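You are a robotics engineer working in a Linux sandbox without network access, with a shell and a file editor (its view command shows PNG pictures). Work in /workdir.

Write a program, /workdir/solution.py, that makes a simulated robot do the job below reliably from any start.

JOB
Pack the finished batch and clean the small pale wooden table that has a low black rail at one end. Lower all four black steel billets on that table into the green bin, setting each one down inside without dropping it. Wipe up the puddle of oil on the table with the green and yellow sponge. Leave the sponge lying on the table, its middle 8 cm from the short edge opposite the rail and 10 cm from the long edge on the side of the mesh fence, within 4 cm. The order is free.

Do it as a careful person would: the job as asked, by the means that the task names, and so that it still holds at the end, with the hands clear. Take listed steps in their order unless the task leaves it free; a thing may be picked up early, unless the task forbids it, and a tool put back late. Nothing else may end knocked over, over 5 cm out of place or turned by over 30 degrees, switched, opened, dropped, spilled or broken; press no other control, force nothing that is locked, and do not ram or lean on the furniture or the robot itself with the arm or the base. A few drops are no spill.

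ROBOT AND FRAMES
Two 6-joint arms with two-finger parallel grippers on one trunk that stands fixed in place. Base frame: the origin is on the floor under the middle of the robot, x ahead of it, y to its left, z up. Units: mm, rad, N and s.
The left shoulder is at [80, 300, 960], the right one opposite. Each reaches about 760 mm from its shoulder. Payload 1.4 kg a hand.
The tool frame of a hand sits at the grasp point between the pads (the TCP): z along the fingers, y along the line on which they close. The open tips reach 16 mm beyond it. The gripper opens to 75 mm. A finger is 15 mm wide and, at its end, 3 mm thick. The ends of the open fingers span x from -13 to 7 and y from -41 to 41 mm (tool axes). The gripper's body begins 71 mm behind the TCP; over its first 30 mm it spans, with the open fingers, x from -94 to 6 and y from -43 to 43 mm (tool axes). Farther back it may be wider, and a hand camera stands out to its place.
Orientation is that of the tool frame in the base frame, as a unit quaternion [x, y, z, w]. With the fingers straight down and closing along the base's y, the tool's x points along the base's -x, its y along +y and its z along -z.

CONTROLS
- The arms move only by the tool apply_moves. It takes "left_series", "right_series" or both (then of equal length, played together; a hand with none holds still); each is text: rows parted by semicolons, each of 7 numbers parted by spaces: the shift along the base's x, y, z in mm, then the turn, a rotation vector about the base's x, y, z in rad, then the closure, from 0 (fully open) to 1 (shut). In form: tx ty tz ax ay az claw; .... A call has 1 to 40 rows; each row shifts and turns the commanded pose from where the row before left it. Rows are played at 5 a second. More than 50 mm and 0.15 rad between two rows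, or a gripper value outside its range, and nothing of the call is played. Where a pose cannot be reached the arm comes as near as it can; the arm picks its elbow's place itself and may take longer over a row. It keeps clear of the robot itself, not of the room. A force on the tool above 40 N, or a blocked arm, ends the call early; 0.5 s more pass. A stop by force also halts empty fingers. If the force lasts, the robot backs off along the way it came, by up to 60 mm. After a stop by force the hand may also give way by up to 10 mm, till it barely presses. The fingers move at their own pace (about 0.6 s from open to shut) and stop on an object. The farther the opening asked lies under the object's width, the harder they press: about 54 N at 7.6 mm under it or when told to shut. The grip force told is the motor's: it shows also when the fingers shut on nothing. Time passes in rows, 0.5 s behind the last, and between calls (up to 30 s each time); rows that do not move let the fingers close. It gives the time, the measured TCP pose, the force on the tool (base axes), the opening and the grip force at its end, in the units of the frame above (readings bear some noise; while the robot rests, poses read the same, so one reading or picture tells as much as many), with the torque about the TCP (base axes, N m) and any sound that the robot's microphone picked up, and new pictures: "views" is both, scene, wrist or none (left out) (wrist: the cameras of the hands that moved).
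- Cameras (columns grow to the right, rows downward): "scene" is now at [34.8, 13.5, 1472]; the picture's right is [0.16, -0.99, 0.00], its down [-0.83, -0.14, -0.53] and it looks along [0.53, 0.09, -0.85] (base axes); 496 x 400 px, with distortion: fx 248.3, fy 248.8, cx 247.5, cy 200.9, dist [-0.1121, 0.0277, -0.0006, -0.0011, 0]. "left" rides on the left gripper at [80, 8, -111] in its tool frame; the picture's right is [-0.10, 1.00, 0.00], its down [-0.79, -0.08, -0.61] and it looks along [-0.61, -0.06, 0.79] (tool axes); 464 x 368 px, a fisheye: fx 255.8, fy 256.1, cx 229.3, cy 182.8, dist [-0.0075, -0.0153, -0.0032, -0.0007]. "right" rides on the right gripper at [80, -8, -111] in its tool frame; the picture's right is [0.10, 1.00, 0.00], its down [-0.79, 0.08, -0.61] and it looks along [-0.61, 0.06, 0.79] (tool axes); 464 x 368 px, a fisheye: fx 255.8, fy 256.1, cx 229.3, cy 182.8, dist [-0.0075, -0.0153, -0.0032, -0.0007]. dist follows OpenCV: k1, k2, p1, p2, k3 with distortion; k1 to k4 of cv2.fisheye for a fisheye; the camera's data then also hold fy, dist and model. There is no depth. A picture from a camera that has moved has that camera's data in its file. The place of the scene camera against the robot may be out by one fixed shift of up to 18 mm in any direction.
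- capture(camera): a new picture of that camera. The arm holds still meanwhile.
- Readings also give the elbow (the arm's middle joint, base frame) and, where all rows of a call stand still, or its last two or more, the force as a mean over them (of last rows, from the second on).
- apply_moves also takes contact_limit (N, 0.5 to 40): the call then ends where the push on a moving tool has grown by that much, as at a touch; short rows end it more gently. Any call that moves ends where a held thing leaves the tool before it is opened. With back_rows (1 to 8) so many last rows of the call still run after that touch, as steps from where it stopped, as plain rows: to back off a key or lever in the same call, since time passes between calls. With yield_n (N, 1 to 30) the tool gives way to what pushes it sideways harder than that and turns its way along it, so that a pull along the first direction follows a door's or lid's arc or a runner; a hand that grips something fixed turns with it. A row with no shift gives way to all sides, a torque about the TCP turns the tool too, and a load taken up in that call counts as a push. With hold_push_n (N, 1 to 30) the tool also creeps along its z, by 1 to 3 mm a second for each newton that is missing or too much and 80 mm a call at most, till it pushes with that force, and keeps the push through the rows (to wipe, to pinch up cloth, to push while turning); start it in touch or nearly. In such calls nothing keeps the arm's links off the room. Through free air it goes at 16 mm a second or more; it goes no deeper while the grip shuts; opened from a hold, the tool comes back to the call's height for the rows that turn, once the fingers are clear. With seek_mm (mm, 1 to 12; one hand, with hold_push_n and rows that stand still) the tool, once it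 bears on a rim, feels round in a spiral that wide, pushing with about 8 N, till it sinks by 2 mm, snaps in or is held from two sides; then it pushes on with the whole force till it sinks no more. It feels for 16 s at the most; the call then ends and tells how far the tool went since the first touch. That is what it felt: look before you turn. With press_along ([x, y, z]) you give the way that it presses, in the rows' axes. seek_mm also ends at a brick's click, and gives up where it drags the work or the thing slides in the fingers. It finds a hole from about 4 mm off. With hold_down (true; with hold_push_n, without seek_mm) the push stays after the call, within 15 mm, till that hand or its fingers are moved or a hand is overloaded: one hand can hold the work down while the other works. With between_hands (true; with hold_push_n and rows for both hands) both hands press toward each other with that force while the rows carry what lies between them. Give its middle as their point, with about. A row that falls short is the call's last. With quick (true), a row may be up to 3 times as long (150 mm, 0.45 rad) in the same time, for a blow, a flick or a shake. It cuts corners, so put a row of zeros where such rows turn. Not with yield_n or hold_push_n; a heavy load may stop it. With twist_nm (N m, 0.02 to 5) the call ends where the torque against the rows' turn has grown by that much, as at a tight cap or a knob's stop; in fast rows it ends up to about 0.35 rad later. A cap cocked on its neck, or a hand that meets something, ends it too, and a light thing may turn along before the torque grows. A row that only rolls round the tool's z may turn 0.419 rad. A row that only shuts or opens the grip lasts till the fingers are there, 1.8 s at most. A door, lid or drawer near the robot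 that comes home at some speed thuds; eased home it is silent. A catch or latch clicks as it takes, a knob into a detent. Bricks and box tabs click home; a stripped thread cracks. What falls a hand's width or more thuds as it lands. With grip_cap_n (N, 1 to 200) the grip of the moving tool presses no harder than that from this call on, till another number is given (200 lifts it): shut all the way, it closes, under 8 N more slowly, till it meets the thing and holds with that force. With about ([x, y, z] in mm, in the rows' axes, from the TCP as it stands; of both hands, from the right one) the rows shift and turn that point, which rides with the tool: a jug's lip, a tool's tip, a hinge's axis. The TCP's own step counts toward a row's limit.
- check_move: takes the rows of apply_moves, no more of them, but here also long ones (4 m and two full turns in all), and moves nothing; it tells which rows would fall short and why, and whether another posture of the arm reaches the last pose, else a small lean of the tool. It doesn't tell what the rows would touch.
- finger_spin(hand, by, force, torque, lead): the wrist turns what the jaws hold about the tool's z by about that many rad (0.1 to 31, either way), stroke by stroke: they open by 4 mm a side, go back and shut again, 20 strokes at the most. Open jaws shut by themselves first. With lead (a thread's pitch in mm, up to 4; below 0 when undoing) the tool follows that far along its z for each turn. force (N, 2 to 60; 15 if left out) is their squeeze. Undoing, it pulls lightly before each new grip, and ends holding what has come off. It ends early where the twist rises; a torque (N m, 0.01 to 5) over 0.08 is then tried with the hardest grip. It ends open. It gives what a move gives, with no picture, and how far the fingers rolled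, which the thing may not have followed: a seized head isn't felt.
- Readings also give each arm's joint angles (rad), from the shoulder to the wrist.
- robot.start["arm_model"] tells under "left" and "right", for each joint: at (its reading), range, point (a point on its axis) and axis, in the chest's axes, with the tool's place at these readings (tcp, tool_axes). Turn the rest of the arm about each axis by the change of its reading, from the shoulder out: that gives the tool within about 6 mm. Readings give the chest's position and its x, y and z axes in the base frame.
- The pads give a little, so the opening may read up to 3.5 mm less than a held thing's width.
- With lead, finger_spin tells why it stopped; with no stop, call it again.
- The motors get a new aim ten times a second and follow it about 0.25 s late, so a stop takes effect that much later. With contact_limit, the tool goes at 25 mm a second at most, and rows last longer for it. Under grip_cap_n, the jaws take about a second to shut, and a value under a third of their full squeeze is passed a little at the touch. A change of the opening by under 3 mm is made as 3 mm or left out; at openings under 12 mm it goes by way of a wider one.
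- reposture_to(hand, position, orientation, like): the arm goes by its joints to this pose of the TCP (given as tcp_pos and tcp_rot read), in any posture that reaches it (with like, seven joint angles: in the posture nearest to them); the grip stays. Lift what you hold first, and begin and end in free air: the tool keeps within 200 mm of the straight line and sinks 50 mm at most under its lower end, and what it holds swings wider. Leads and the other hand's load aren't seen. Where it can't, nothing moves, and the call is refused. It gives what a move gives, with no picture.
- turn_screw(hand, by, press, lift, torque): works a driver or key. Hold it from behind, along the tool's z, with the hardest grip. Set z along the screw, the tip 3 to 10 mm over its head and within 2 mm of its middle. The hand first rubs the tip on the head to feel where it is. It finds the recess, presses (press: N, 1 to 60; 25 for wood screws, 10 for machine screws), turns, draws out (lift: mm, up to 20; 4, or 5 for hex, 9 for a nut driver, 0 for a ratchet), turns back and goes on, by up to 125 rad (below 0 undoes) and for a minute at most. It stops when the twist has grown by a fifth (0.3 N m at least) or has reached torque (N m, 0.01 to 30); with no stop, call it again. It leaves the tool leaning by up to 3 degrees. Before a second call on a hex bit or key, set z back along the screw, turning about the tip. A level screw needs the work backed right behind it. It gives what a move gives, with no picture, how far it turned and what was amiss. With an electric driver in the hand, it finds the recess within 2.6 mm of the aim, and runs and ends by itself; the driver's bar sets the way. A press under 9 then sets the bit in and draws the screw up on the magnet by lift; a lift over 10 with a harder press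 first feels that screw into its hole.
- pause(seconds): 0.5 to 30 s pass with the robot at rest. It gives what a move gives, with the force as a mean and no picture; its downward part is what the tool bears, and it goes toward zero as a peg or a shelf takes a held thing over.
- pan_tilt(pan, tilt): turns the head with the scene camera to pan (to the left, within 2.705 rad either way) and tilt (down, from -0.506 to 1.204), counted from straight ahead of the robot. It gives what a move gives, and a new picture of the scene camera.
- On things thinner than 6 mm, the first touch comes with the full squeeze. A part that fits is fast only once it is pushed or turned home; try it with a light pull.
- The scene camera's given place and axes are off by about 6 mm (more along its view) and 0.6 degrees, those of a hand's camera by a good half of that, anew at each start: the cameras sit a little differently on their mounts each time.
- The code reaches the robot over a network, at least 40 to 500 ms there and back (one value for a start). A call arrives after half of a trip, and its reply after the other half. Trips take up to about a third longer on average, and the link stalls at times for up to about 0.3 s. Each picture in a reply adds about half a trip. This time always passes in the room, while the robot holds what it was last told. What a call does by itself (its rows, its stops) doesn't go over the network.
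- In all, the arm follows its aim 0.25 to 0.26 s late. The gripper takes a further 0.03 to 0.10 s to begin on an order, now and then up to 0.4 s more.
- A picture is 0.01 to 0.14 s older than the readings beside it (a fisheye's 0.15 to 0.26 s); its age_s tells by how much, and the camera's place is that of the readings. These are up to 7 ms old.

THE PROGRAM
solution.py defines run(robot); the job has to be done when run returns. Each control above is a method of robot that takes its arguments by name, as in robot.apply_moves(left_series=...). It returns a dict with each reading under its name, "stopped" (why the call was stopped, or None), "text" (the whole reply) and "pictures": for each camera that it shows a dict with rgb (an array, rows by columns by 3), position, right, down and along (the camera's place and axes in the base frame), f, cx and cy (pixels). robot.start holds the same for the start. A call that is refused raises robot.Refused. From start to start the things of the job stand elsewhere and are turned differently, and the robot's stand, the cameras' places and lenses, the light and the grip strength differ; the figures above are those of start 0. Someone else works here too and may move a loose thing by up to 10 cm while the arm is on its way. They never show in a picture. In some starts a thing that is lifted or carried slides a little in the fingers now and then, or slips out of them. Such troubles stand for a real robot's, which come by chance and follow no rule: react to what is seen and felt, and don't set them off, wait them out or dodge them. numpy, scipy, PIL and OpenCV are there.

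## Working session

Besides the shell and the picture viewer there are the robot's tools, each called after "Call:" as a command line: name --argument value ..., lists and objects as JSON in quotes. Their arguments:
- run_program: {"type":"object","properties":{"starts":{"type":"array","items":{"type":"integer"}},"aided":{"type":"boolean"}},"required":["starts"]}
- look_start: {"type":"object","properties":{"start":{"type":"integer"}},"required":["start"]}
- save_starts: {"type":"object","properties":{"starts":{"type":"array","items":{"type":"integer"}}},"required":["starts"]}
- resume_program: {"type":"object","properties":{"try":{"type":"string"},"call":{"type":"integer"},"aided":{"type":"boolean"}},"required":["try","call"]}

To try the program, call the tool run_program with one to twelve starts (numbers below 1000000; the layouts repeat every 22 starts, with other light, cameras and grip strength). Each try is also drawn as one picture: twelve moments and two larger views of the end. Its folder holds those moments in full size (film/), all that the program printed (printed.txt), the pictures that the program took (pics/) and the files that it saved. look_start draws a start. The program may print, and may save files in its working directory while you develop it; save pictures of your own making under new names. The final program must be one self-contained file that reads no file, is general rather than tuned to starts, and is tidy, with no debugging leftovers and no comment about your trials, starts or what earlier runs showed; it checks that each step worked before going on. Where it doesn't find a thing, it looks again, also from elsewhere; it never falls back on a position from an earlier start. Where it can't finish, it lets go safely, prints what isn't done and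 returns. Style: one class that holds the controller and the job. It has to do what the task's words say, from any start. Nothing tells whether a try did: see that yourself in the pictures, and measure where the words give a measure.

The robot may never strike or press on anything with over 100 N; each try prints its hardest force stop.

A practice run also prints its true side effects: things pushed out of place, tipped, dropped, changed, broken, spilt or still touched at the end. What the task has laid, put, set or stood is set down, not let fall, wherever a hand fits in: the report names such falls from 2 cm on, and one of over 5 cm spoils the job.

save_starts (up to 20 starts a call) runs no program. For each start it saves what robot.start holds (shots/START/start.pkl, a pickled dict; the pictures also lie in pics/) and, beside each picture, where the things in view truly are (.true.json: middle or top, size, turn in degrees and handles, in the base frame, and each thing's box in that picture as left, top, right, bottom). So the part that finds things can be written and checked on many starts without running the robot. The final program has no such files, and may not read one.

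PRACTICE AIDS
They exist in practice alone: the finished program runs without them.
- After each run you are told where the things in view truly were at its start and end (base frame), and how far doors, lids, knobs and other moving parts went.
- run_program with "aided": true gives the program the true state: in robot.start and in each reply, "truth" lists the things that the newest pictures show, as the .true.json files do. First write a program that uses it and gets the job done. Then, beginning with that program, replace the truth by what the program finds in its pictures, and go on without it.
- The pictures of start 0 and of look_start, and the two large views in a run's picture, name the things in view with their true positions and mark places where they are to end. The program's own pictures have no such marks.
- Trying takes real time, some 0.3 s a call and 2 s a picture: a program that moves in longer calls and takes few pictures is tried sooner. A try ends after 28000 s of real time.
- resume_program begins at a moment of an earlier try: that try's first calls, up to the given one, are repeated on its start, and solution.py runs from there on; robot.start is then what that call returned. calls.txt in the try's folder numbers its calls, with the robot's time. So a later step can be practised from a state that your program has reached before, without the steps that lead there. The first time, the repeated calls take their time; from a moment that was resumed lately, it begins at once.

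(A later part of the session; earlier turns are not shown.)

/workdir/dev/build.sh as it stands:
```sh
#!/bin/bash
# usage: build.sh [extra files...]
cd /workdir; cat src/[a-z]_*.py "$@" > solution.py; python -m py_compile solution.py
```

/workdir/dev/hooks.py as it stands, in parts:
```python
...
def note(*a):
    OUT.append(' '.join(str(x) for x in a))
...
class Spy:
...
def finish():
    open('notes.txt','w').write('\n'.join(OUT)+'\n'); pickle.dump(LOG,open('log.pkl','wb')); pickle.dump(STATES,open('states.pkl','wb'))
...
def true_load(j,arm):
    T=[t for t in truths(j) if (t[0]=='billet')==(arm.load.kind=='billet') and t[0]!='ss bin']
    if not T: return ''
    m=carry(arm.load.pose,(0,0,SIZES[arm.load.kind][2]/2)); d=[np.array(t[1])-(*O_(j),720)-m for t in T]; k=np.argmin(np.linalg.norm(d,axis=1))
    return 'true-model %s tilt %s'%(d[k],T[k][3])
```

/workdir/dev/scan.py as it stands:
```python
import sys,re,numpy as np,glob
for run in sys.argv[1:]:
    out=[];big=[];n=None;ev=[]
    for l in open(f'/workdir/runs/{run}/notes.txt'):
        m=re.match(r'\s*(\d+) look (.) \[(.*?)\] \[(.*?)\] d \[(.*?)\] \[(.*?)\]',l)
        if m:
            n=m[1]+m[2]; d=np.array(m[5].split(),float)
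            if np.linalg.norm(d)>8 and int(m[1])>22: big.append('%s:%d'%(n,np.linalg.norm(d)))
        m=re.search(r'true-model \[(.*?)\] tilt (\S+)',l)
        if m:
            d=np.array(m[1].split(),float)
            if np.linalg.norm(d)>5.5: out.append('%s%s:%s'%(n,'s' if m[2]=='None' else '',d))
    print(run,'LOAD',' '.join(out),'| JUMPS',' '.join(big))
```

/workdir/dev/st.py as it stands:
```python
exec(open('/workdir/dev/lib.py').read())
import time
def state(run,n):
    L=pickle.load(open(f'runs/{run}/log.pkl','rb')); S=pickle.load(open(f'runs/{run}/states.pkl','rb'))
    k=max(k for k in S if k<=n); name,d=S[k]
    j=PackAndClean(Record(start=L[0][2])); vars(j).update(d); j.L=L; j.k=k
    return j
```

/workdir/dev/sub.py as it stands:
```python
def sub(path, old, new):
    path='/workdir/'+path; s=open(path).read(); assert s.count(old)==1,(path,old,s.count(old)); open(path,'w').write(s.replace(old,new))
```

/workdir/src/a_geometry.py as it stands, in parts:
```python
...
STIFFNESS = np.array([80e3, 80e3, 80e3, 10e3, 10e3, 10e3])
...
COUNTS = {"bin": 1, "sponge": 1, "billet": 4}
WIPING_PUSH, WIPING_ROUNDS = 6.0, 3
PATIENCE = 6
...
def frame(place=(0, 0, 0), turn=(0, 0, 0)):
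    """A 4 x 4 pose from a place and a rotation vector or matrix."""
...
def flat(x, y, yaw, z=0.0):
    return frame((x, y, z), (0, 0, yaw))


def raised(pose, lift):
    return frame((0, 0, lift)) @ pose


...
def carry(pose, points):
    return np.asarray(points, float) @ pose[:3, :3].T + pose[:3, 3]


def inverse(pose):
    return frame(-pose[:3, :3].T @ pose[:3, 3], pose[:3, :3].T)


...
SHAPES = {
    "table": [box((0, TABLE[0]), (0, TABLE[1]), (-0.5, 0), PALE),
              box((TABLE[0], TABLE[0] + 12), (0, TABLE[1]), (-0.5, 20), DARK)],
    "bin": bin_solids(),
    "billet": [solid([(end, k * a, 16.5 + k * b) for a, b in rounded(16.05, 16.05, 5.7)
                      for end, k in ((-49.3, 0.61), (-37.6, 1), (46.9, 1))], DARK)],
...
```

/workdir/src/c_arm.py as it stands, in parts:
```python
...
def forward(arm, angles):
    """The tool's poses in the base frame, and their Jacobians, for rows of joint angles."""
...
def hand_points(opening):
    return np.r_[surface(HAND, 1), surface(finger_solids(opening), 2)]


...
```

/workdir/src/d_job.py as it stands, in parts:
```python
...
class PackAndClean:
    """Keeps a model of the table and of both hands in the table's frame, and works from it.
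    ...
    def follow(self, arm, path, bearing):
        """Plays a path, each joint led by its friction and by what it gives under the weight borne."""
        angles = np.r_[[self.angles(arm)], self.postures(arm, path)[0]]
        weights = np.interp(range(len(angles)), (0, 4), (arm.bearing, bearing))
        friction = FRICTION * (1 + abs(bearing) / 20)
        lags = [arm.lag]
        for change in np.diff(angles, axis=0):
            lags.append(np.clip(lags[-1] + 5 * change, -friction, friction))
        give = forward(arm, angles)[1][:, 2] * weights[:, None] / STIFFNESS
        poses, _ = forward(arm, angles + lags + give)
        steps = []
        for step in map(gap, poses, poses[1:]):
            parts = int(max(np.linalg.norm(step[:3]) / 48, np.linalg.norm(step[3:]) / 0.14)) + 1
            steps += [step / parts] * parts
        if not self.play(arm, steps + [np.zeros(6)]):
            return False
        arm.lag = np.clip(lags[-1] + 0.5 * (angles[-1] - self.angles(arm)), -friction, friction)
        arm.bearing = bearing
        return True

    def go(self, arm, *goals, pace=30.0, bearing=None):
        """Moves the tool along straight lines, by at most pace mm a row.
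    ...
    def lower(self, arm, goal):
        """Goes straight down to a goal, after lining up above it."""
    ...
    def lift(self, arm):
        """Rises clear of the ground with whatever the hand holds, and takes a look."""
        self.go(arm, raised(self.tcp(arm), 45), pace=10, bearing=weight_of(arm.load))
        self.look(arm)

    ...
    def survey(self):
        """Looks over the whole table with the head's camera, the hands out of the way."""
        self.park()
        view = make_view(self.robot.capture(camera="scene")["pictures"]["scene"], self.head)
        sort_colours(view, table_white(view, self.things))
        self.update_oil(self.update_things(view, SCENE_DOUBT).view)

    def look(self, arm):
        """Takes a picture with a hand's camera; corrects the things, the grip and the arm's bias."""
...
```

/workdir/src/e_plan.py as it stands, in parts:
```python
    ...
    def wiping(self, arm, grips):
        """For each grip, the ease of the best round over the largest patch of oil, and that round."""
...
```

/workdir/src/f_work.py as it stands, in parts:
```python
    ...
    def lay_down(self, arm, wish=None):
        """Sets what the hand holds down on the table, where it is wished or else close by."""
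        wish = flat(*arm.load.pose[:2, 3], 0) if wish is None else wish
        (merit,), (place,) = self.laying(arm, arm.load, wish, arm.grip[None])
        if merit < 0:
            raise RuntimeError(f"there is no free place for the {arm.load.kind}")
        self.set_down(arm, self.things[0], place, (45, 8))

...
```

```bash
cd /workdir && python dev/scan.py $(cd runs; ls -d 019*); grep -h "^SURVEY" runs/019_start{14,15,16,17,18,19,20,23}/notes.txt | cut -c1-22 | tr '\n' ' '; echo; sed -n '/use_sponge/,$p' runs/019_start43/notes.txt | grep -v "^  truth\|^  model\|LETGO" | cut -c1-200 | head -75
```

```text
019_start14 LOAD  | JUMPS 
019_start15 LOAD  | JUMPS 
019_start16 LOAD 197rs:[ 8.3 -1.1  3.5] 204rs:[ 9.3 -2.6  4.2] | JUMPS 197r:9 207r:11
019_start17 LOAD 178rs:[ 6.8 -2.1  3.3] 185rs:[10.6 -2.3  2.9] | JUMPS 178r:9 188r:13
019_start18 LOAD 184rs:[ 8.5 -2.5  3.3] 191rs:[ 9.5 -3.4  3.5] | JUMPS 88l:9 184r:12 194r:14
019_start19 LOAD  | JUMPS 
019_start20 LOAD  | JUMPS 57l:10 110l:10
019_start22 LOAD 180rs:[ 7.  -0.6  3.5] 194rs:[ 4.2 -0.6  4.8] 228rs:[ 7.3 -0.9  0.9] 235rs:[11.1 -1.3 -1. ] | JUMPS 197r:11 238r:11
019_start23 LOAD 171rs:[ 6.2 -1.   3.7] 178rs:[ 8.3 -1.3  4.3] | JUMPS 171r:8 181r:13
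019_start43 LOAD  | JUMPS 
SURVEY 204 oil 0 tab65 SURVEY 199 oil 0 tab75 SURVEY 26 oil 474 tab5 SURVEY 217 oil 0 tab66 SURVEY 198 oil 0 tab70 SURVEY 204 oil 0 tab67 SURVEY 226 oil 0 tab65 SURVEY 225 oil 0 tab69 SURVEY 26 oil 487 tab6 SURVEY 191 oil 0 tab75 
>> use_sponge
>> pick
142 go l [ 26.6 553.9 190.8] [ 0.  0. -0.] off [1.6 0.9 4.9] [ 0.  -0.5 -0.1] F [ 3.6 -0.2 -0.5] op 44.8 el 1.93 t 251.7
143 go r [ 70. 174. 205.] [ 5.7  0.  -0. ] off [2.3 0.4 4. ] [ 0.1 -0.9  0.4] F [-3.6 -3.7 -2. ] op 75.0 el 1.34 t 256.6
145 look r [ 72.2 175.1 210.8] [ 6.9 -0.1  0.3] d [-0.1  0.7  1.8] [-0.2 -0.3 -0.2] sd [1.1 1.6 0.6] tab141/99 bin94/75 spo61/94 bil13/89 bil6/71 bil2/99 0.4s
146 go r [215.6  69.2 123.6] [44.   0.  89.8] off [ 1.8 -1.8  1.2] [ 0.   0.1 -0.2] F [-0.6  0.2  2.9] op 75.0 el 1.38 t 264.6
148 look r [216.3  68.1 125.2] [43.7  0.1 89.2] d [-1.1  0.7  0.4] [-0.3  0.  -0.4] sd [1.2 0.8 0.7] tab85/75 bin191/92 spo57/96 0.2s
149 go r [216.8  68.3  58.6] [44.   0.  89.8] off [-0.9 -1.  -0.5] [-0.2  0.2 -0.1] F [0.2 1.3 2.1] op 75.0 el 1.46 t 269.0
151 look r [214.6  70.3  58.4] [43.6 -0.  89.8] d [-0.9  3.   0.5] [-0.2 -0.3  0.2] sd [0.9 0.3 0.4] tab105/79 bin98/92 spo73/97 0.2s
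152 go r [217.4  70.6  23.6] [44.   0.  89.8] off [-0.3 -0.2 -0.9] [ 0.2  0.1 -0.1] F [-4.1  0.1  2.2] op 75.0 el 1.47 t 272.5
154 look r [216.3  70.9  22.4] [44.2 -0.2 89.8] d [-0.8  0.6 -0.3] [-0.  -0.2  0.2] sd [0.9 0.4 0.4] tab105/82 bin41/93 spo39/92 0.2s
156 go r [217.   71.7  68.5] [44.7 -0.2 89.8] off [-1.9  0.2 -5.6] [-0.   0.3  0.1] F [ 0.7  0.6 -3.6] op 39.3 el 1.45 t 278.0
158 look r [215.6  71.3  62.7] [44.6  0.2 89.9] d [-0.4 -0.7 -1.2] [-0.1  0.3 -0.1] sd [1.1 0.4 0.8] tab86/75 bin58/99 0.2s
      load [215.5  76.8  39.1] [ 0.2  0.1 89.9] pad [ 0.9  0.  20. ] true-model [-1.6 -0.2 -0.4] tilt None
>> rub
159 go r [334.5  38.   68.5] [44.7  0.  -0. ] off [0.9 1.5 4. ] [-0.1 -0.   0.4] F [-5.7 -3.3  1.6] op 39.3 el 1.46 t 284.6
161 look r [334.5  36.1  71.4] [44.1 -1.   0.9] d [-0.9 -3.4 -1.1] [-0.9  0.6  0.5] sd [1.5 1.1 1.3] tab36/56 bin89/95 0.8s
      load [339.7  35.8  47.8] [-1.   0.6  0.9] pad [ 0.9  0.  20. ] true-model [ 0.2 -1.5 -1.1] tilt None
162 go r [334.5  38.   28.5] [44.7  0.  -0. ] off [-1.1 -0.3  0.6] [-0.4  0.6 -0.1] F [ 0.2 -0.6  2.6] op 39.3 el 1.48 t 288.7
165 go r [338.5  38.   93.5] [44.7  0.  -0. ] off [-33.8  -5.8 -47.4] [-0.9  8.9  0.5] F [ 0.4  0.5 -3.2] op 39.3 el 1.46 t 314.6
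167 look r [303.4  35.5  46.1] [35.6 -0.8  0.7] d [-1.4  3.3  0. ] [0.  0.2 0.1] sd [1.6 1.1 1.3] tab29/51 bin64/99 0.2s
      load [305.1  35.2  22.1] [-0.8  9.1  0.5] pad [ 0.9  0.  20. ] true-model [ 1.5 -0.8 -1.1] tilt None
>> lay_down
SET table [ 80. 100.   0.] [ 0.   0.  89.7]
168 go r [80.  94.5 68.5] [44.7  0.  89.7] off [-2.7 -2.4  1.6] [-0.6  0.5 -0.4] F [ 0.1 -0.3 -2.5] op 39.3 el 2.20 t 322.2
170 look r [79.9 88.  73.9] [43.7  0.  88.6] d [ 2.6 -4.1  3.7] [-0.3 -0.5 -0.7] sd [1.6 1.4 1.9] tab31/96 bin56/94 0.2s
      load [80.  93.1 50.3] [ 0.   1.  88.6] pad [ 0.9  0.  20. ] true-model [ 0.   2.2 -1.5] tilt None
171 go r [80.  94.5 69.9] [44.7  0.  89.7] off [1.5 0.1 3.1] [ 0.2 -0.7  0.3] F [-1.8 -0.7  1.8] op 39.3 el 2.19 t 325.4
172 go r [80.  94.5 31.5] [44.7  0.  89.7] off [-0.7  0.4 -0.4] [ 0.1  0.1 -0. ] F [-0.1 -1.8  2.3] op 39.3 el 2.22 t 327.7
173 go r [80.  94.5 20.5] [44.7  0.  89.7] off [-0.9  0.7  2.2] [0.5 0.1 0.1] F [-2.3 -0.2  4.1] op 39.5 el 2.22 t 329.6
174 go r [79.1 95.3 22.8] [45.1  0.1 89.8] off [ 0.4 -0.3 -0. ] [-0.  0. -0.] F [-2.5  0.1  4. ] op 39.5 el 2.22 t 331.6
176 go r [79.6 95.5 68.3] [45.3  0.1 89.8] off [ 0.8 -1.  -3.3] [-0.6  0.  -0.1] F [-0.1 -0.3 -2.4] op 75.0 el 2.20 t 336.2
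178 look r [79.5 94.5 64.1] [45.3  0.2 89.7] d [-0.9  0.  -0.9] [ 0.6  0.1 -0.1] sd [0.6 1.1 0.4] tab69/99 bin39/97 spo90/96 0.2s
179 go r [  26.1 -185.6  190.8] [ 0.  0. -0.] off [ 0.2  1.6 -0.1] [ 0.  -0.   0.4] F [-4.   1.1 -0.6] op 75.0 el 1.82 t 344.1
SURVEY 180 oil 12 tab82/99 bin111/90 bil16/97 bil15/99 bil5/99 bil5/99 spo41/95 
>> use_sponge
>> pick
181 go l [ 70. 174. 205.] [ 5.7  0.  -0. ] off [ 0.4 -0.1  2.1] [-0.3  0.2 -0.1] F [-4.2  5.7 -2.5] op 74.8 el 0.67 t 354.1
183 look l [ 71.6 176.1 205.7] [ 5.7 -0.3  0.4] d [ 1.2  2.2 -1.4] [ 0.  -0.2  0.5] sd [1.  1.1 0.6] tab139/99 bin112/81 bil12/99 bil1/99 spo93/99 0.1s
184 go l [ 78.4 109.1 125.6] [ 24.    0.  -90.3] off [ 0.6  0.  -2.5] [ 0.1 -0.2 -0. ] F [-7.6  9.2 -0.5] op 74.8 el 1.06 t 361.8
186 look l [ 78.4 110.7 123.6] [ 23.9   0.2 -90.4] d [0.5 1.9 0.6] [-0.  -0.1  0. ] sd [1.  0.9 0.8] tab111/99 bin10/19 spo96/99 0.1s
187 go l [ 77.9 109.   60.6] [ 24.    0.  -90.2] off [ 1.8 -0.8  3. ] [-0.4 -0.4  0. ] F [1.2 0.6 1.7] op 74.8 el 1.16 t 366.1
189 look l [ 78.7 107.4  62. ] [ 24.4   0.4 -90.2] d [-0.1 -0.1 -1.5] [ 0.  -0.   0.1] sd [0.7 0.8 0.5] tab100/99 spo102/99 0.1s
190 go l [ 77.1 108.7  25.6] [ 24.    0.  -90.1] off [ 0.3 -0.7  0.5] [-0.4 -0.1  0.4] F [0.9 0.1 1.9] op 74.8 el 1.20 t 369.5
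192 look l [ 76.3 107.1  25.4] [ 24.3   0.1 -89.8] d [-1.1 -0.8 -0.6] [ 0.1 -0.  -0.1] sd [0.6 0.8 0.4] tab63/99 spo79/95 0.1s
194 go l [ 75.8 107.   69.5] [ 24.3  -0.1 -89.9] off [-1.1  3.2 -8.2] [0.8 0.6 0.1] F [ 0.1  0.7 -2.6] op 39.1 el 1.16 t 375.1
196 look l [ 74.5 110.3  60.8] [ 23.5  -0.7 -89.8] d [-0.2  0.2 -0.5] [ 0.  0. -0.] sd [1.  1.6 1.3] tab67/98 0.1s
      load [ 74.2 107.3  36.3] [ 0.7 -0.8 90.2] pad [-1.3  0.  19. ] true-model [ 0.6 -0.5 -3.5] tilt None
>> lay_down
SET table [ 80. 100.   0.] [  0.   0. 180.]
197 go l [ 76.6 100.   69.5] [24.3  0.  -0. ] off [ 1.4 -1.6  6.4] [ 0.6 -0.7 -0. ] F [-3.9  6.7 -0.5] op 39.1 el 0.92 t 382.5
199 look l [79.  99.3 77. ] [24.5  0.5 -0.1] d [1.  0.9 1.1] [-0.   0.5 -0. ] sd [0.7 1.4 1. ] tab58/98 bin106/94 0.2s
      load [82.5 99.5 52.5] [ -0.5   0.2 179.9] pad [-1.3  0.  19. ] true-model [ 1.6 -0.8 -3.7] tilt None
200 go l [ 76.6 100.   32.5] [24.3  0.  -0. ] off [ 1.4 -0.8  2.8] [-0.  -0.2 -0. ] F [0.9 0.6 1. ] op 39.1 el 1.00 t 386.3
201 go l [ 76.6 100.   21.5] [24.3  0.  -0. ] off [ 0.9 -1.   5.2] [-0.4 -0.4 -0. ] F [ 0.5 -0.6  2.6] op 39.1 el 1.02 t 388.2
202 go l [77.5 99.  26.7] [24.7 -0.4 -0. ] off [-0.1  0.2 -1.4] [ 0.2  0.2 -0. ] F [-0.5  2.3  4.2] op 39.1 el 1.01 t 390.1
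204 go l [78.3 99.6 72.1] [24.7 -0.1  0.1] off [ -3.7   2.5 -13.3] [ 0.8  1.  -0. ] F [ 1.9 -1.3 -2.1] op 75.0 el 0.97 t 394.7
206 look l [ 74.6 101.8  57.5] [23.8  0.9  0.1] d [-0.1 -0.4 -1.3] [ 0.1 -0.1  0. ] sd [0.3 0.6 0.5] tab76/98 bin97/99 spo101/99 0.2s
207 go l [ 26.6 553.9 190.8] [ 0.  0. -0.] off [-0.6 -2.2  2.9] [-0.5 -0.1  0.5] F [-4.  -1.4 -1. ] op 75.0 el 1.93 t 401.8
SURVEY 208 oil 9 tab82/99 bin111/88 bil16/98 bil15/99 bil5/99 bil4/99 spo40/99 
>> use_sponge
>> pick
209 go l [ 70. 174. 205.] [ 5.7  0.  -0. ] off [ 0.4 -0.7  1.4] [-0.6  0.  -0.5] F [-4.9  5.7 -3. ] op 75.0 el 0.66 t 413.6
211 look l [ 69.6 172.7 208.8] [ 6.2 -0.8 -0.4] d [-0.8 -0.6  2.4] [-0.2 -0.5  0.1] sd [1.1 1.3 0.6] tab137/99 bin111/92 bil9/82 spo90/99 0.2s
212 go l [ 77.3 100.3 124.9] [32.  0. -1.] off [-1.   0.1 -2.4] [ 0.  -0.2  0.3] F [ 1.2 -1.9  0.5] op 75.0 el 1.05 t 418.0
214 look l [ 75.7 101.6 120.3] [31.8  0.4 -0.9] d [-0.4  0.8 -1.6] [ 0.3  0.4 -0.3] sd [0.7 0.8 0.6] tab91/81 bin102/97 spo81/99 0.2s
215 go l [ 77.4 100.3  59.9] [32.  0. -1.] off [0.6 0.5 2.4] [0.2 0.1 0.2] F [-1.5  2.2  1.7] op 75.0 el 1.15 t 422.3
217 look l [ 76.7 100.2  62. ] [31.8  0.1 -0.9] d [-1.  -0.4 -0.1] [-0.  -0.  -0.1] sd [0.3 0.5 0.4] tab95/81 bin103/97 spo100/98 0.2s
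218 go l [ 77.  100.1  24.9] [32.  0. -1.] off [0.3 0.7 0.1] [-0.1 -0.3  0.1] F [ 1.7 -2.9  1.4] op 75.0 el 1.19 t 425.7
220 look l [ 78.2 100.4  24.4] [32.2 -0.2 -0.8] d [ 0.9 -0.4 -0.6] [-0.1  0.1 -0. ] sd [0.1 0.5 0.3] tab91/98 bin78/97 spo73/99 0.1s
222 go l [ 79.  100.3  69.6] [32.5 -0.2 -0.8] off [-1.8  3.2 -9.1] [ 0.8  0.4 -0.1] F [ 0.5  0.2 -2.7] op 39.2 el 1.17 t 431.4
224 look l [ 76.9 104.2  60.2] [31.9  0.7 -1. ] d [-0.3  0.7 -0.3] [ 0.1  0.1 -0.1] sd [0.3 0.9 0.7] tab64/98 bin109/97 0.1s
      load [ 80.3 104.4  35.6] [ -0.7  -0.6 179. ] pad [-1.8  0.  19.8] true-model [ 1.5 -0.6 -2.8] tilt None
>> lay_down
SET table [ 80. 100.   0.] [  0.   0. 180.]
```

```bash
cd /workdir && sed -n '/use_sponge/,$p' runs/019_start22/notes.txt | grep -v "^  model\|LETGO" | cut -c1-200 | sed -n 8,50p
```

```text
166 go r [215.9  68.9 121.6] [36.   0.  89.6] off [-1.6 -0.2 -3. ] [-0.2  0.7 -0.1] F [2.5 2.4 1.6] op 75.0 el 1.69 t 301.2
167 go r [215.9  68.9  59.5] [36.   0.  89.6] off [-0.1 -0.8 -1.2] [-0.1  0.1  0.2] F [-1.5 -0.9  2.2] op 75.0 el 1.77 t 304.2
169 look r [216.   70.6  58.9] [35.9 -0.1 89.8] d [0.2 2.4 0.7] [-0.  -0.1  0. ] sd [0.9 0.3 0.4] tab81/83 bin91/99 spo81/98 0.2s
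170 go r [215.8  70.4  24.5] [36.   0.  89.4] off [-0.9 -0.1 -0.5] [-0.1 -0.1  0.1] F [-0.5  1.   2.1] op 75.0 el 1.80 t 307.9
172 look r [215.2  71.4  24.2] [36.  -0.3 89.9] d [0.4 1.1 0.2] [ 0.  -0.2  0.5] sd [0.8 0.3 0.3] tab101/83 bin30/81 spo51/96 0.1s
   !! call 173 stopped: stopped in row 4 (right hand): the held thing left the tool; the commanded pose is now the measured one
175 go r [215.3  73.4  70.8] [37.  -0.1 89.9] off [ 1.9 -0.3  0.3] [ 0.1 -0.3 -0.1] F [ 0.4  0.8 -1.5] op 38.1 el 1.77 t 315.9
177 look r [216.9  72.4  69.5] [37.  -0.1 89.6] d [-0.3 -0.7 -1.6] [-0.1  0.3 -0.1] sd [1.2 0.4 0.6] tab78/84 bin59/97 0.2s
      load [217.   76.1  43.6] [-0.1 -0.  89.6] pad [ 2.1  0.  21.4] true-model [0.  0.5 0.1] tilt None
>> rub
178 go r [377.9  51.9  70.8] [37.  0. 50.] off [2.2 1.6 4.7] [-0.7 -0.5  0.6] F [-8.3 -1.8  0.8] op 38.1 el 1.13 t 320.5
180 look r [373.7  53.4  73.1] [36.5  0.  51. ] d [-6.4 -0.1 -2.5] [0.3 0.8 0.4] sd [1.8 0.6 1.4] tab58/87 bin49/98 0.2s
      load [375.9  56.1  47.2] [ 0.   0.5 51. ] pad [ 2.1  0.  21.4] true-model [ 7.  -0.6  3.5] tilt None
181 go r [377.9  51.9  69.1] [37.  0. 50.] off [2.6 0.2 2.9] [ 0.1 -0.3 -0.3] F [-6.8 -1.3  0.6] op 38.1 el 1.11 t 324.0
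182 go r [377.9  51.9  30.8] [37.  0. 50.] off [-0.8 -0.4 -0.2] [-0. -0.  0.] F [-1.   0.1  2.1] op 38.1 el 1.15 t 326.4
   !! call 184 stopped: stopped in row 9 (right hand): the held thing left the tool; the commanded pose is now the measured one
   !! call 186 stopped: stopped in row 31 (right hand): the held thing left the tool; the commanded pose is now the measured one
   !! call 188 stopped: stopped in row 12 (right hand): the held thing left the tool; the commanded pose is now the measured one
   !! call 191 stopped: stopped in row 24 (right hand): the held thing left the tool; the commanded pose is now the measured one
191 go r [380.5  54.9  95.8] [37.  0. 50.] off [-55.3  31.2 -75.3] [ 5.1 12.2  3.4] F [ 0.8 -0.2  2.9] op 38.1 el 1.14 t 390.1
  !! rub raised: RuntimeError('right hand: its load keeps sliding')
  !! use_sponge raised: RuntimeError('right hand: its load keeps sliding')
>> recover
192 go r [325.2  86.2  65.5] [33.4 12.7 53. ] off [ -0.7  -4.8 -13.1] [-1.9 -0.3 -0.2] F [ 0.4  0.7 -3.2] op 38.1 el 1.13 t 392.7
194 look r [327.9  81.5  47.8] [32.5 12.4 52.4] d [ 3.   0.  -5.7] [ 1.   0.6 -0.2] sd [1.4 0.4 0.8] tab108/89 bin88/96 0.1s
      load [324.5  86.2  22.4] [12.4  4.4 53.4] pad [ 2.1  0.  21.4] true-model [ 4.2 -0.6  4.8] tilt None
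>> lay_down
SET table [254.5  86.2   0. ] [0. 0. 0.]
195 go r [250.8  86.2  70.8] [37. -0. -0.] off [ 0.2 -2.6  1.4] [-1.2  0.5  0.5] F [ 3.7  0.5 -2.1] op 38.1 el 1.86 t 398.9
197 look r [255.3  80.5  82.2] [37.8 -3.  -0.2] d [ 4.2 -3.1 10. ] [-1.8 -1.3 -0.7] sd [2.3 1.5 0.9] tab26/99 bin67/98 0.2s
      load [259.3  79.1  56.5] [-3.  -0.7 -0.1] pad [ 2.1  0.  21.4] true-model [ 1.9 -2.3 -1.7] tilt None
198 go r [250.8  86.2  78.2] [37.  0. -0.] off [-0.7 -3.4 -0.8] [-0.8  0.2 -0.6] F [ 3.4  2.  -1.1] op 38.1 el 1.88 t 402.4
199 go r [250.8  86.2  33.8] [37.  0. -0.] off [-0.8  1.9  3.4] [0.3 0.1 0.2] F [1.1 0.2 1.6] op 38.1 el 1.91 t 405.0
200 go r [250.8  86.2  22.8] [37.  0. -0.] off [2.1 0.3 3.4] [ 0.6 -0.6 -0.1] F [-2.3 -1.1  3.7] op 38.1 el 1.92 t 407.0
201 go r [252.9  86.5  26.2] [37.6  0.6 -0.1] off [-0.2 -0.3 -1.5] [ 0.  -0.2 -0. ] F [-0.9  0.3  3.7] op 38.1 el 1.92 t 409.0
203 go r [249.5  85.5  66.1] [37.   0.2 -0.1] off [ 1.7 -0.1 -1.6] [ 0.3 -0.4 -0.1] F [ 0.   0.1 -2.7] op 75.0 el 1.91 t 413.3
205 look r [249.6  86.3  63.6] [37.6  0.7  0.1] d [-1.6  1.  -1. ] [ 0.3 -0.1  0.3] sd [1.6 0.8 0.4] tab65/66 bin49/98 spo96/98 0.2s
  truth let(339,232,20|0,0) bin(286,265,62|0,0) let(343,295,20|1,0) let(231,299,20|-1,0) let(234,232,20|0,0) nge(256,87,16|None,None) 
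207 go r [  77.3 -185.6  211.5] [ 0.   0.  -0.1] off [3.6 3.4 0.2] [-0.2 -0.  -0.1] F [-2.9  1.2 -0.6] op 75.0 el 1.87 t 421.3
SURVEY 208 oil 232 tab74/99 bin105/93 bil14/99 bil14/99 bil6/99 bil6/99 spo27/99 
  truth let(339,232,20|0,0) bin(286,265,62|0,0) let(343,295,20|1,0) let(231,299,20|-1,0) let(234,232,20|0,0) nge(256,87,16|None,None) 
>> use_sponge
>> pick
```

```bash
cd /workdir && grep -n "^SURVEY" runs/019_start43/notes.txt runs/019_start22/notes.txt| cut -c1-60;  sed -n '/use_sponge/,$p' runs/019_start22/notes.txt | grep -v "^  model\|LETGO" | cut -c1-200 | sed -n 51,90p | grep -v "load\|look"; cat > dev/oil.py <<'E'
import sys,pickle,cv2,numpy as np
rows=[]
for run in sys.argv[1:]:
    L=pickle.load(open(f'runs/{run}/log.pkl','rb'))
    sc=[(i,r['pictures']['scene']) for i,(n,k,r) in enumerate(L) if r.get('pictures') and 'scene' in r['pictures'] and n!='start'][:4]
    ims=[cv2.putText(cv2.resize(p['rgb'][130:250,230:350,::-1],None,fx=3,fy=3,interpolation=cv2.INTER_CUBIC),str(i),(5,15),0,.5,(0,255,255)) for i,p in sc]
    rows.append(np.hstack(ims+[ims[0]*0]*(4-len(ims))))
cv2.imwrite('dev/m0.png',np.vstack(rows))
E
python dev/oil.py 019_start43 019_start22
```

```text
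runs/019_start43/notes.txt:182:SURVEY 180 oil 12 tab82/99 bi
runs/019_start43/notes.txt:212:SURVEY 208 oil 9 tab82/99 bin
runs/019_start43/notes.txt:242:SURVEY 236 oil 15 tab82/99 bi
runs/019_start43/notes.txt:272:SURVEY 264 oil 15 tab82/98 bi
runs/019_start43/notes.txt:302:SURVEY 292 oil 12 tab82/99 bi
runs/019_start43/notes.txt:334:SURVEY 322 oil 15 tab82/98 bi
runs/019_start22/notes.txt:213:SURVEY 208 oil 232 tab74/99 b
runs/019_start22/notes.txt:267:SURVEY 256 oil 0 tab74/99 bin
runs/019_start22/notes.txt:298:SURVEY 285 oil 0 tab74/99 bin
209 go r [ 70. 174. 205.] [ 5.7  0.  -0. ] off [-1.6 -3.8  0.9] [-0.1  0.1  0.2] F [-4.2 -4.4 -2.9] op 75.0 el 1.47 t 431.8
212 go r [251.2  88.1 124.9] [32.  0. -0.] off [1.2 2.  3.3] [ 0.3 -0.3 -0.1] F [-0.4  0.7  1.1] op 75.0 el 1.70 t 436.9
215 go r [250.8  88.3 125.2] [32.  -0.  -0.2] off [-1.2 -1.8 -1.4] [ 0.   0.3 -0. ] F [ 0.1 -0.7  2.2] op 75.0 el 1.71 t 441.3
216 go r [250.8  88.3  59.9] [32.  -0.  -0.2] off [-1.7  0.8 -0.8] [-0.   0.3  0.2] F [-0.1 -0.4  2.7] op 75.0 el 1.78 t 444.4
219 go r [250.7  88.2  24.9] [32.   0.  -0.1] off [2.1 0.6 2.1] [ 0.  -0.4 -0. ] F [ 0.  -0.4  2.3] op 75.0 el 1.79 t 448.2
223 go r [254.1  88.4  71.3] [32.8 -0.1 -0.1] off [-3.3 -2.9 -6.3] [-0.4  0.8 -0.1] F [ 1.5  0.8 -3.6] op 36.7 el 1.78 t 454.8
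>> rub
226 go r [369.2  56.7  71.3] [32.8  0.  50. ] off [1.4 1.  3.7] [ 0.5 -0.1 -0.1] F [-10.6  -1.4   1.5] op 36.7 el 1.08 t 459.8
229 go r [369.2  56.7  70.2] [32.8  0.  50. ] off [2.1 0.1 1.4] [ 0.3 -0.4 -0.1] F [-0.3  0.6  0.6] op 36.7 el 1.05 t 463.2
230 go r [369.2  56.7  31.3] [32.8  0.  50. ] off [-2.   0.9 -0.6] [-0.   0.5  0.1] F [-0.5  0.   1.4] op 36.7 el 1.08 t 465.6
233 go r [371.7  59.8  96.3] [32.8  0.  50. ] off [-26.1  -9.8 -37.7] [-2.3  6.8 -0.2] F [ 4.5  1.6 -2.1] op 36.7 el 1.01 t 489.4
>> lay_down
SET table [ 80. 100.   0.] [ 0.   0.  -0.1]
236 go r [ 78.1 100.   71.3] [32.8  0.  -0.1] off [-2.7 -4.   0.9] [-0.5  1.1 -0.2] F [ 2.3  1.5 -1.5] op 36.7 el 2.34 t 496.0
239 go r [ 78.1 100.   70.2] [32.8 -0.  -0.1] off [-0.8 -0.1  1.7] [ 0.1  0.2 -0.2] F [ 2.9  2.1 -1.8] op 36.7 el 2.38 t 499.5
240 go r [ 78.1 100.   34.3] [32.8 -0.  -0.1] off [-0.8 -0.1 37.5] [ 0.1  0.2 -0.2] F [ 3.5  0.9 -1. ] op 36.7 el 2.38 t 500.5
  !! set_down raised: RuntimeError('right hand: out of reach')
  !! lay_down raised: RuntimeError('right hand: out of reach')
  !! use_sponge raised: RuntimeError('right hand: out of reach')
>> recover
241 go r [ 77.3  99.9 116.9] [32.6  0.1 -0.3] off [0.5 0.5 1.5] [ 0.3 -0.7  0.1] F [ 1.1 -1.2 -2.3] op 36.7 el 2.32 t 503.1
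>> lay_down
SET table [115.2 100.3   0. ] [0. 0. 0.]
244 go r [113.3 100.3  71.3] [32.8  0.  -0. ] off [-0.9 -1.3  1.7] [-0.1 -0.2 -0.1] F [-0.6  0.3  2.2] op 36.7 el 2.27 t 507.7
```

View /workdir/dev/m0.png

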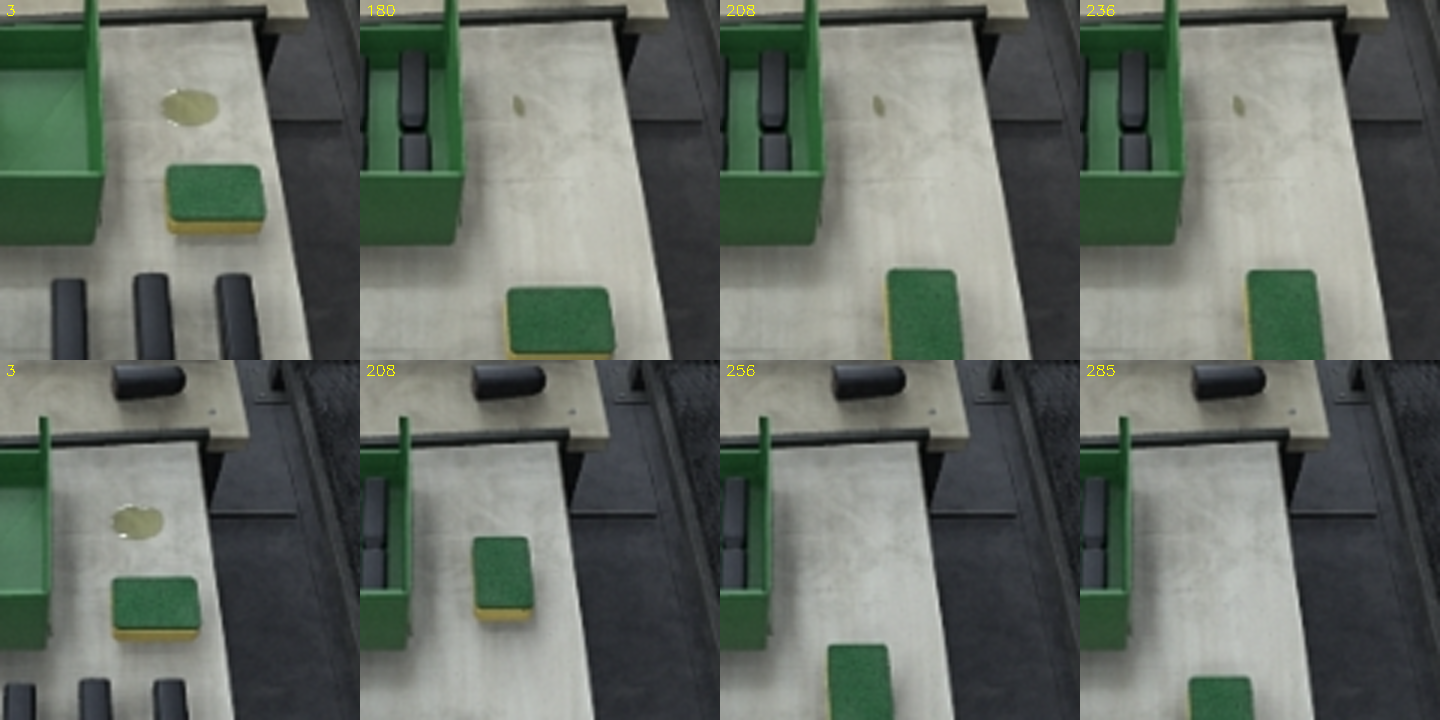

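```bash
cd /workdir && python - <<'E'
import pickle,glob,numpy as np
for run in sorted(glob.glob('runs/01[5-79]*')):
    L=pickle.load(open(run+'/log.pkl','rb')); segs=[]; cur=None
    for i,(n,k,r) in enumerate(L):
        if n!='apply_moves': continue
        h='left' if 'left_series' in k else 'right'
        c=float(k[h+'_series'].split()[-1])
        if abs(c-.4933)<.001:
            if cur is None: cur=[h[0],[],[],0]; segs.append(cur)
            cur[1].append(r[h+'_opening']); cur[2].append(r[h+'_grasp_force']); cur[3]+=bool(r['stopped'])
        else: cur=None
    print(run[5:],' '.join('%s %.1f-%.1f %.1fN alarms %d |'%(s[0],min(s[1]),max(s[1]),np.median(s[2]),s[3]) for s in segs[:3]))
E
```

```text
015_start0 r 38.8-39.2 6.6N alarms 0 |
015_start21 r 39.4-39.4 7.7N alarms 0 | l 39.1-39.4 8.2N alarms 0 | l 39.1-39.4 7.7N alarms 0 |
015_start3 r 39.3-39.6 7.3N alarms 0 |
016_start21 r 39.1-39.4 7.8N alarms 0 |
016_start4 r 38.2-38.5 7.8N alarms 0 |
016_start5 r 39.1-39.3 6.8N alarms 0 |
016_start6 r 38.2-38.2 7.5N alarms 1 |
017_start10 r 39.2-39.5 6.9N alarms 0 |
017_start11 r 39.4-39.4 7.4N alarms 0 |
017_start12 r 39.1-39.4 6.5N alarms 0 |
017_start13 r 37.7-38.0 7.2N alarms 1 |
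017_start6 r 38.2-38.3 7.3N alarms 1 | r 36.5-36.8 7.2N alarms 0 | l 38.2-38.3 8.4N alarms 0 |
017_start7 r 38.9-39.1 7.3N alarms 0 |
017_start8 r 39.1-39.6 6.5N alarms 0 |
017_start9 r 39.4-39.7 7.6N alarms 0 |
019_start14 r 39.2-39.4 6.9N alarms 0 |
019_start15 r 37.8-38.1 7.0N alarms 1 |
019_start16 r 39.2-39.2 6.5N alarms 0 |
019_start17 r 39.1-39.3 6.7N alarms 0 |
019_start18 r 39.2-39.2 6.6N alarms 0 |
019_start19 r 39.0-39.4 6.6N alarms 0 |
019_start20 r 39.2-39.5 7.0N alarms 0 |
019_start22 r 38.1-38.4 7.2N alarms 5 | r 36.7-37.0 6.9N alarms 0 | l 38.4-38.6 8.1N alarms 0 |
019_start23 r 36.8-36.9 8.4N alarms 1 |
019_start43 r 39.3-39.5 7.7N alarms 0 | l 39.1-39.2 7.3N alarms 0 | l 39.2-39.3 6.8N alarms 0 |
```

```bash
cd /workdir && cp -r src dev/bak/src_019 && python - <<'E'
import sys; sys.path.insert(0,'dev')
from sub import sub
sub('src/d_job.py','''        """Plays a path, each joint led by its friction and by what it gives under the weight borne."""
''','''        """Plays a path, each joint led by its friction and by what it gives under weight and drag."""
''')
sub('src/d_job.py','''        give = forward(arm, angles)[1][:, 2] * weights[:, None] / STIFFNESS
''','''        heading = np.pad(np.diff(np.array(path)[:, :2, 3], axis=0), ((1, 1), (0, 0)))
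        heading /= np.maximum(np.linalg.norm(heading, axis=1, keepdims=True), 1.5)
        forces = np.c_[DRAG * heading * np.maximum(-weights, 0)[:, None], weights]
        give = (forces[:, None] @ forward(arm, angles)[1][:, :3])[:, 0] / STIFFNESS
''')
sub('src/a_geometry.py','''WIPING_PUSH, WIPING_ROUNDS = 6.0, 3''','''WIPING_PUSH, WIPING_ROUNDS, DRAG = 6.0, 3, 0.6''')
E
cat > dev/res.py <<'E'
def restore(robot, run, n):
    S=pickle.load(open(f'/workdir/runs/{run}/states.pkl','rb')); name,d=S[n]
    j=PackAndClean.__new__(PackAndClean); vars(j).update(d); j.robot=Spy(robot); j.robot.n=n
    for t in j.things+[a.load for a in j.arms if a.load]: t.solids=SHAPES[t.kind]
    j.robot.start=pickle.load(open(f'/workdir/runs/{run}/log.pkl','rb'))[0][2]
    return j,next(a for a in j.arms if a.name==name)
E
cat > dev/e10.py <<'E'
def run(robot):
    global DRAG
    j,arm=restore(robot,'019_start43',161)
    try:
        j.look(arm)
        (ease,), (corners,) = j.wiping(arm, arm.grip[None])
        corners = list(corners @ inverse(arm.grip))
        j.lower(arm, raised(corners[0], 5))
        j.go(arm,corners[0],pace=12,bearing=-6)
        for DRAG in (0,0.5,0.8):
            note('DRAG',DRAG)
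            for c in (corners[1],corners[0])*2:
                j.go(arm,c,pace=12,bearing=-6); note('      ',true_load(j,arm))
        j.lift(arm)
        j.lay_down(arm,flat(80,100,0)); j.survey()
    finally: finish()
E
dev/build.sh dev/hooks.py dev/res.py dev/e10.py
```

```text
(no output)
```

Call:
resume_program --try "019_start43" --call 161 --aided true

```text
start 43: the program ran to its end; ended at 360 s after 32 calls; force stops 0; side effects: none; picture: runs/020_start43/film.png
truly, at the start (base frame, mm): ground steel billet middle [369.0, -167.0, 736.0], turned 90.0 degrees; pass bin middle [580.0, 30.0, 782.0], turned 90.0 degrees; ground steel billet middle [371.0, -91.0, 736.0], turned 90.0 degrees; ground steel billet middle [366.0, -14.0, 736.0], turned 90.0 degrees; ground steel billet middle [356.0, 93.0, 736.0], turned 90.0 degrees; sponge middle [510.0, -160.0, 736.0]; billet table top [505.0, -62.0, 720.0], turned 90.0 degrees; short T-handle hex key middle [681.0, -508.0, 902.0], turned 125.0 degrees; spare clamp jaw middle [631.0, -522.0, 1141.0], turned 88.0 degrees; crumpled white rag middle [658.0, -575.0, 1040.0], its own corners [[695.0, -623.0, 1012.0], [704.0, -561.0, 1016.0], [634.0, -548.0, 1012.0], [623.0, -591.0, 1018.0]], 43% lying open; bent T-handle hex key middle [737.0, -510.0, 872.0], turned 110.0 degrees
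truly, at the end (base frame, mm): ground steel billet middle [642.0, -1.0, 740.0], turned 89.0 degrees; pass bin middle [580.0, 30.0, 782.0], turned 90.0 degrees; ground steel billet middle [636.0, 63.0, 740.0], turned 90.0 degrees; ground steel billet middle [530.0, 62.0, 740.0], turned 90.0 degrees; ground steel billet middle [528.0, -3.0, 740.0], turned 91.0 degrees; sponge middle [378.0, -135.0, 736.0]; billet table top [505.0, -62.0, 720.0], turned 90.0 degrees; short T-handle hex key middle [681.0, -508.0, 902.0], turned 125.0 degrees; crumpled white rag middle [658.0, -575.0, 1040.0], its own corners [[695.0, -623.0, 1012.0], [704.0, -561.0, 1016.0], [634.0, -548.0, 1012.0], [623.0, -591.0, 1018.0]], 43% lying open; spare clamp jaw middle [631.0, -522.0, 1141.0], turned 88.0 degrees; bent T-handle hex key middle [737.0, -510.0, 872.0], turned 110.0 degrees; spare clamp jaw middle [661.0, -565.0, 1156.0], turned 98.0 degrees
```

```bash
cd /workdir && cut -c1-170 runs/020_start43/notes.txt | grep -v "^  model\|^  truth" | head -48
```

```text
163 look r [334.   36.2  71.3] [43.9 -1.   0.9] d [-1.7 -3.4 -0.8] [-0.9  0.7  0.5] sd [1.5 1.1 1.3] tab36/56 bin89/96 0.8s
      load [339.2  35.8  47.7] [-1.   0.7  0.9] pad [ 0.9  0.  20. ] true-model [ 0.6 -1.5 -1. ] tilt None
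164 go r [334.5  38.   28.5] [44.7  0.  -0. ] off [-2.1 -1.   0.2] [-0.3  0.7 -0.2] F [ 1.9 -0.3  1.9] op 39.3 el 1.48 t 290.1
165 go r [334.5  38.   23.5] [44.7  0.  -0. ] off [-2.3 -1.4 -4.3] [-0.2  0.5  0.1] F [-4.1 -0.9  8.1] op 39.6 el 1.49 t 292.0
DRAG 0
166 go r [334.5 132.   23.5] [44.7  0.  -0. ] off [  1.1 -32.6  -5.2] [-4.6  0.9 -3.6] F [-4.2 -6.6  8.3] op 39.5 el 1.27 t 295.5
       true-model [ 2.  -6.8  6. ] tilt None
167 go r [334.5  38.   23.5] [44.7  0.  -0. ] off [-5.1 41.4 -2.3] [ 5.4 -0.2  4.3] F [4.8 4.3 1.6] op 39.3 el 1.49 t 298.2
       true-model [1.1 5.  4. ] tilt None
168 go r [334.5 132.   23.5] [44.7  0.  -0. ] off [ -3.5 -34.8  -4.9] [-4.9  1.8 -2.9] F [-6.  -5.5  7.4] op 39.5 el 1.29 t 300.8
       true-model [ 0.8 -4.6  5.8] tilt None
169 go r [334.5  38.   23.5] [44.7  0.  -0. ] off [-5.  38.3 -2.6] [ 4.8 -0.   3.7] F [3.8 4.7 2.8] op 39.3 el 1.49 t 303.3
       true-model [0.  5.2 3.3] tilt None
DRAG 0.5
170 go r [334.5 132.   23.5] [44.7  0.  -0. ] off [ -1.2 -22.4  -3.3] [-3.2  0.7 -1.8] F [-0.8 -0.4  5. ] op 39.5 el 1.29 t 305.8
       true-model [ 1.3 -2.4  4.1] tilt None
171 go r [334.5  38.   23.5] [44.7  0.  -0. ] off [-2.2  6.2 -2.9] [1.6 0.4 0.4] F [2.9 0.9 1.9] op 39.5 el 1.49 t 308.7
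       true-model [0.2 3.1 3.6] tilt None
172 go r [334.5 132.   23.5] [44.7  0.  -0. ] off [ 0.1 -7.  -3. ] [-1.5  0.4 -0.2] F [-3.6 -1.9  4.7] op 39.5 el 1.27 t 312.0
       true-model [ 1.  -2.2  3.8] tilt None
173 go r [334.5  38.   23.5] [44.7  0.  -0. ] off [-3.5  6.1 -2.3] [0.7 0.6 0.3] F [4.9 1.9 1.7] op 39.3 el 1.49 t 315.3
       true-model [0.6 2.4 3.1] tilt None
DRAG 0.8
174 go r [334.5 132.   23.5] [44.7  0.  -0. ] off [-2.1  4.7 -1.5] [0.5 0.2 0.8] F [-1.9 -0.1  4.9] op 39.3 el 1.28 t 318.6
       true-model [0.2 1.8 2.3] tilt None
175 go r [334.5  38.   23.5] [44.7  0.  -0. ] off [-0.7 -9.2 -1.6] [-1.5  0.2 -1.3] F [ 1.6 -0.5  1.7] op 39.5 el 1.49 t 322.3
       true-model [ 0.7 -1.9  2.4] tilt None
176 go r [334.5 132.   23.5] [44.7  0.  -0. ] off [-0.6  6.4 -0.2] [1.  0.3 1.3] F [-4.4 -1.1  4.5] op 39.3 el 1.27 t 326.1
       true-model [-0.4  1.9  1.9] tilt None
177 go r [334.5  38.   23.5] [44.7  0.  -0. ] off [-0.8 -9.7 -2.2] [-1.   0.3 -1.2] F [2.5 0.2 1.3] op 39.3 el 1.49 t 329.8
       true-model [ 0.9 -0.4  3. ] tilt None
178 go r [333.7  28.3  66.4] [44.4 -1.  -1.2] off [15.8  5.4 12.2] [ 0.9 -3.2  0.4] F [ 0.3 -0.9 -3.5] op 39.3 el 1.44 t 332.3
180 look r [349.7  33.8  77.6] [47.4 -0.1 -0.9] d [ 0.2  0.1 -1. ] [-0.   0.1 -0. ] sd [1.4 1.  1.2] tab41/51 bin100/95 0.8s
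      load [356.3  33.7  54.3] [-0.1 -2.7 -0.9] pad [ 0.9  0.  20. ] true-model [ 0.4 -1.1 -1.6] tilt None
>> lay_down
SET table [ 80. 100.   0.] [0. 0. 0.]
181 go r [ 74.5 100.   68.5] [44.7  0.  -0. ] off [3.4 1.5 9. ] [ 0.2 -0.9  0. ] F [-0.3 -1.2  1.2] op 39.3 el 2.52 t 339.5
183 look r [ 76.9 102.9  81.9] [45.6  0.6 -0.2] d [-1.   1.4  4.3] [ 0.4  0.  -0.2] sd [0.8 1.6 1.2] tab56/98 bin80/97 0.2s
      load [ 82.8 103.1  58.4] [ 0.6 -0.9 -0.2] pad [ 0.9  0.  20. ] true-model [ 3.5  0.6 -0.7] tilt None
184 go r [ 74.5 100.   77.9] [44.7  0.  -0. ] off [ 0.4 -1.4 -0.1] [ 0.1 -0.2 -0.3] F [0.1 1.3 0.9] op 39.3 el 2.53 t 342.8
185 go r [ 74.5 100.   31.5] [44.7  0.  -0. ] off [-0.4 -0.3  0.2] [ 0.  -0.1 -0.1] F [-0.6  0.1  1.6] op 39.3 el 2.55 t 345.3
186 go r [ 74.5 100.   20.5] [44.7  0.  -0. ] off [1.7 1.3 3.6] [-0.  -0.3  0.3] F [-3.3 -0.9  5. ] op 39.3 el 2.54 t 347.2
187 go r [ 76.3 101.3  24.2] [44.9 -0.   0.3] off [-0.1 -0.7 -1.9] [-0.2 -0.1  0.1] F [-1.8 -1.3  4.4] op 39.5 el 2.55 t 349.1
LETGO inbin [-211.2 -166.6   22.3] [45.  -0.2  0.2] tip 83.4 fbase 71.8 body 72.6 motor 100.0 wrist 100.0 stalk 100.0 cam 100.0 | bin [286.9 267.9] 0.2
189 go r [ 76.8 101.3  68.3] [45.3 -0.2  0.3] off [-0.4  0.3 -1.7] [0.4 0.1 0.1] F [ 1.   0.3 -3.3] op 75.0 el 2.54 t 353.7
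191 look r [ 77.3 102.4  66.3] [45.2 -0.   0.5] d [ 1.   0.8 -0.3] [-0.2 -0.   0.2] sd [0.4 0.7 0.4] tab92/78 bin105/88 spo91/88 0.2s
192 go r [  26.1 -185.6  190.8] [ 0.  0. -0.] off [-0.6 -0.1 -1.5] [ 0.3  0.3 -0.1] F [-1.4  2.2 -1. ] op 75.0 el 1.83 t 359.4
SURVEY 193 oil 0 tab82/99 bin111/88 bil16/97 bil15/99 bil5/99 bil4/99 spo40/99 
```

```bash
cd /workdir && cat > dev/t28.py <<'E'
exec(open('/workdir/dev/st.py').read())
j=state('019_start22',239)
L=j.L
for i in (236,239,240):
    r=L[i][2]; print(i,[l for l in r['text'].split('\n') if 'reach' in l], r['right_tcp_pos'])
    T=frame(r['right_tcp_pos'],Rotation.from_quat(r['right_tcp_rot']).as_matrix()); P=carry(T,hand_points(38)); print(P[P[:,0].argmin()])
print(L[240][1])
# all runs: min x of any hand point at call ends, with z
import glob
out=[]
for run in sorted(glob.glob('runs/01[5-79]*')):
    for i,(n,k,r) in enumerate(pickle.load(open(run+'/log.pkl','rb'))):
        if n!='apply_moves': continue
        h='left' if 'left_series' in k else 'right'
        T=frame(r[h+'_tcp_pos'],Rotation.from_quat(r[h+'_tcp_rot']).as_matrix()); P=carry(T,hand_points(38)); p=P[P[:,0].argmin()]
        if abs(p[1])<250 and T[2,3]<800: out.append((round(p[0]),round(p[1]),round(p[2]),round(T[2,3]),run[5:],i,h[0]))
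for o in sorted(out)[:14]: print(o)
E
python dev/t28.py
```

```text
236 [] [326.3, -75.7, 800.1]
[175.5 -57.1 847.8]
239 [] [316.8, -74.5, 797.6]
[165.3 -58.2 844. ]
240 ["right hand out of reach, approached as far as the arm can: row 1 (row 1: the arm would meet the robot's body; short by 7.0 mm and 0.017 rad)"] [316.7, -74.5, 797.6]
[165.2 -58.2 844. ]
{'right_series': '-1.7931 -2.0370 -7.0533 -0.0128 0.0109 0.0012 0.4933;0.0988 -0.1841 -5.1313 -0.0022 -0.0006 0.0033 0.4933;0.1414 -0.0787 -7.4037 -0.0009 -0.0006 0.0012 0.4933;0.1598 -0.0444 -8.2129 -0.0005 -0.0007 0.0006 0.4933;0.1475 -0.0365 -7.3974 -0.0005 -0.0006 0.0005 0.4933;0.1041 -0.0233 -5.1183 -0.0003 -0.0004 0.0004 0.4933;0.0376 -0.0079 -1.8265 -0.0001 -0.0001 0.0001 0.4933;0.0000 0.0000 0.0000 0.0000 0.0000 0.0000 0.4933'}
(165, -58, 844, 798, '019_start22', 239, 'r')
(165, -58, 844, 798, '019_start22', 240, 'r')
(174, -135, 852, 781, '017_start7', 61, 'l')
(174, -98, 855, 781, '019_start22', 73, 'l')
(174, -98, 855, 781, '019_start22', 74, 'l')
(174, -26, 818, 748, '017_start6', 19, 'l')
(174, -26, 819, 749, '017_start6', 20, 'l')
(174, -26, 862, 792, '017_start6', 21, 'l')
(174, -26, 862, 793, '017_start6', 23, 'l')
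(175, -110, 831, 754, '017_start12', 41, 'l')
(175, -109, 860, 788, '017_start9', 57, 'l')
(175, -103, 809, 750, '019_start18', 80, 'l')
(175, -103, 809, 750, '019_start18', 82, 'l')
(175, -101, 849, 790, '019_start18', 83, 'l')
```

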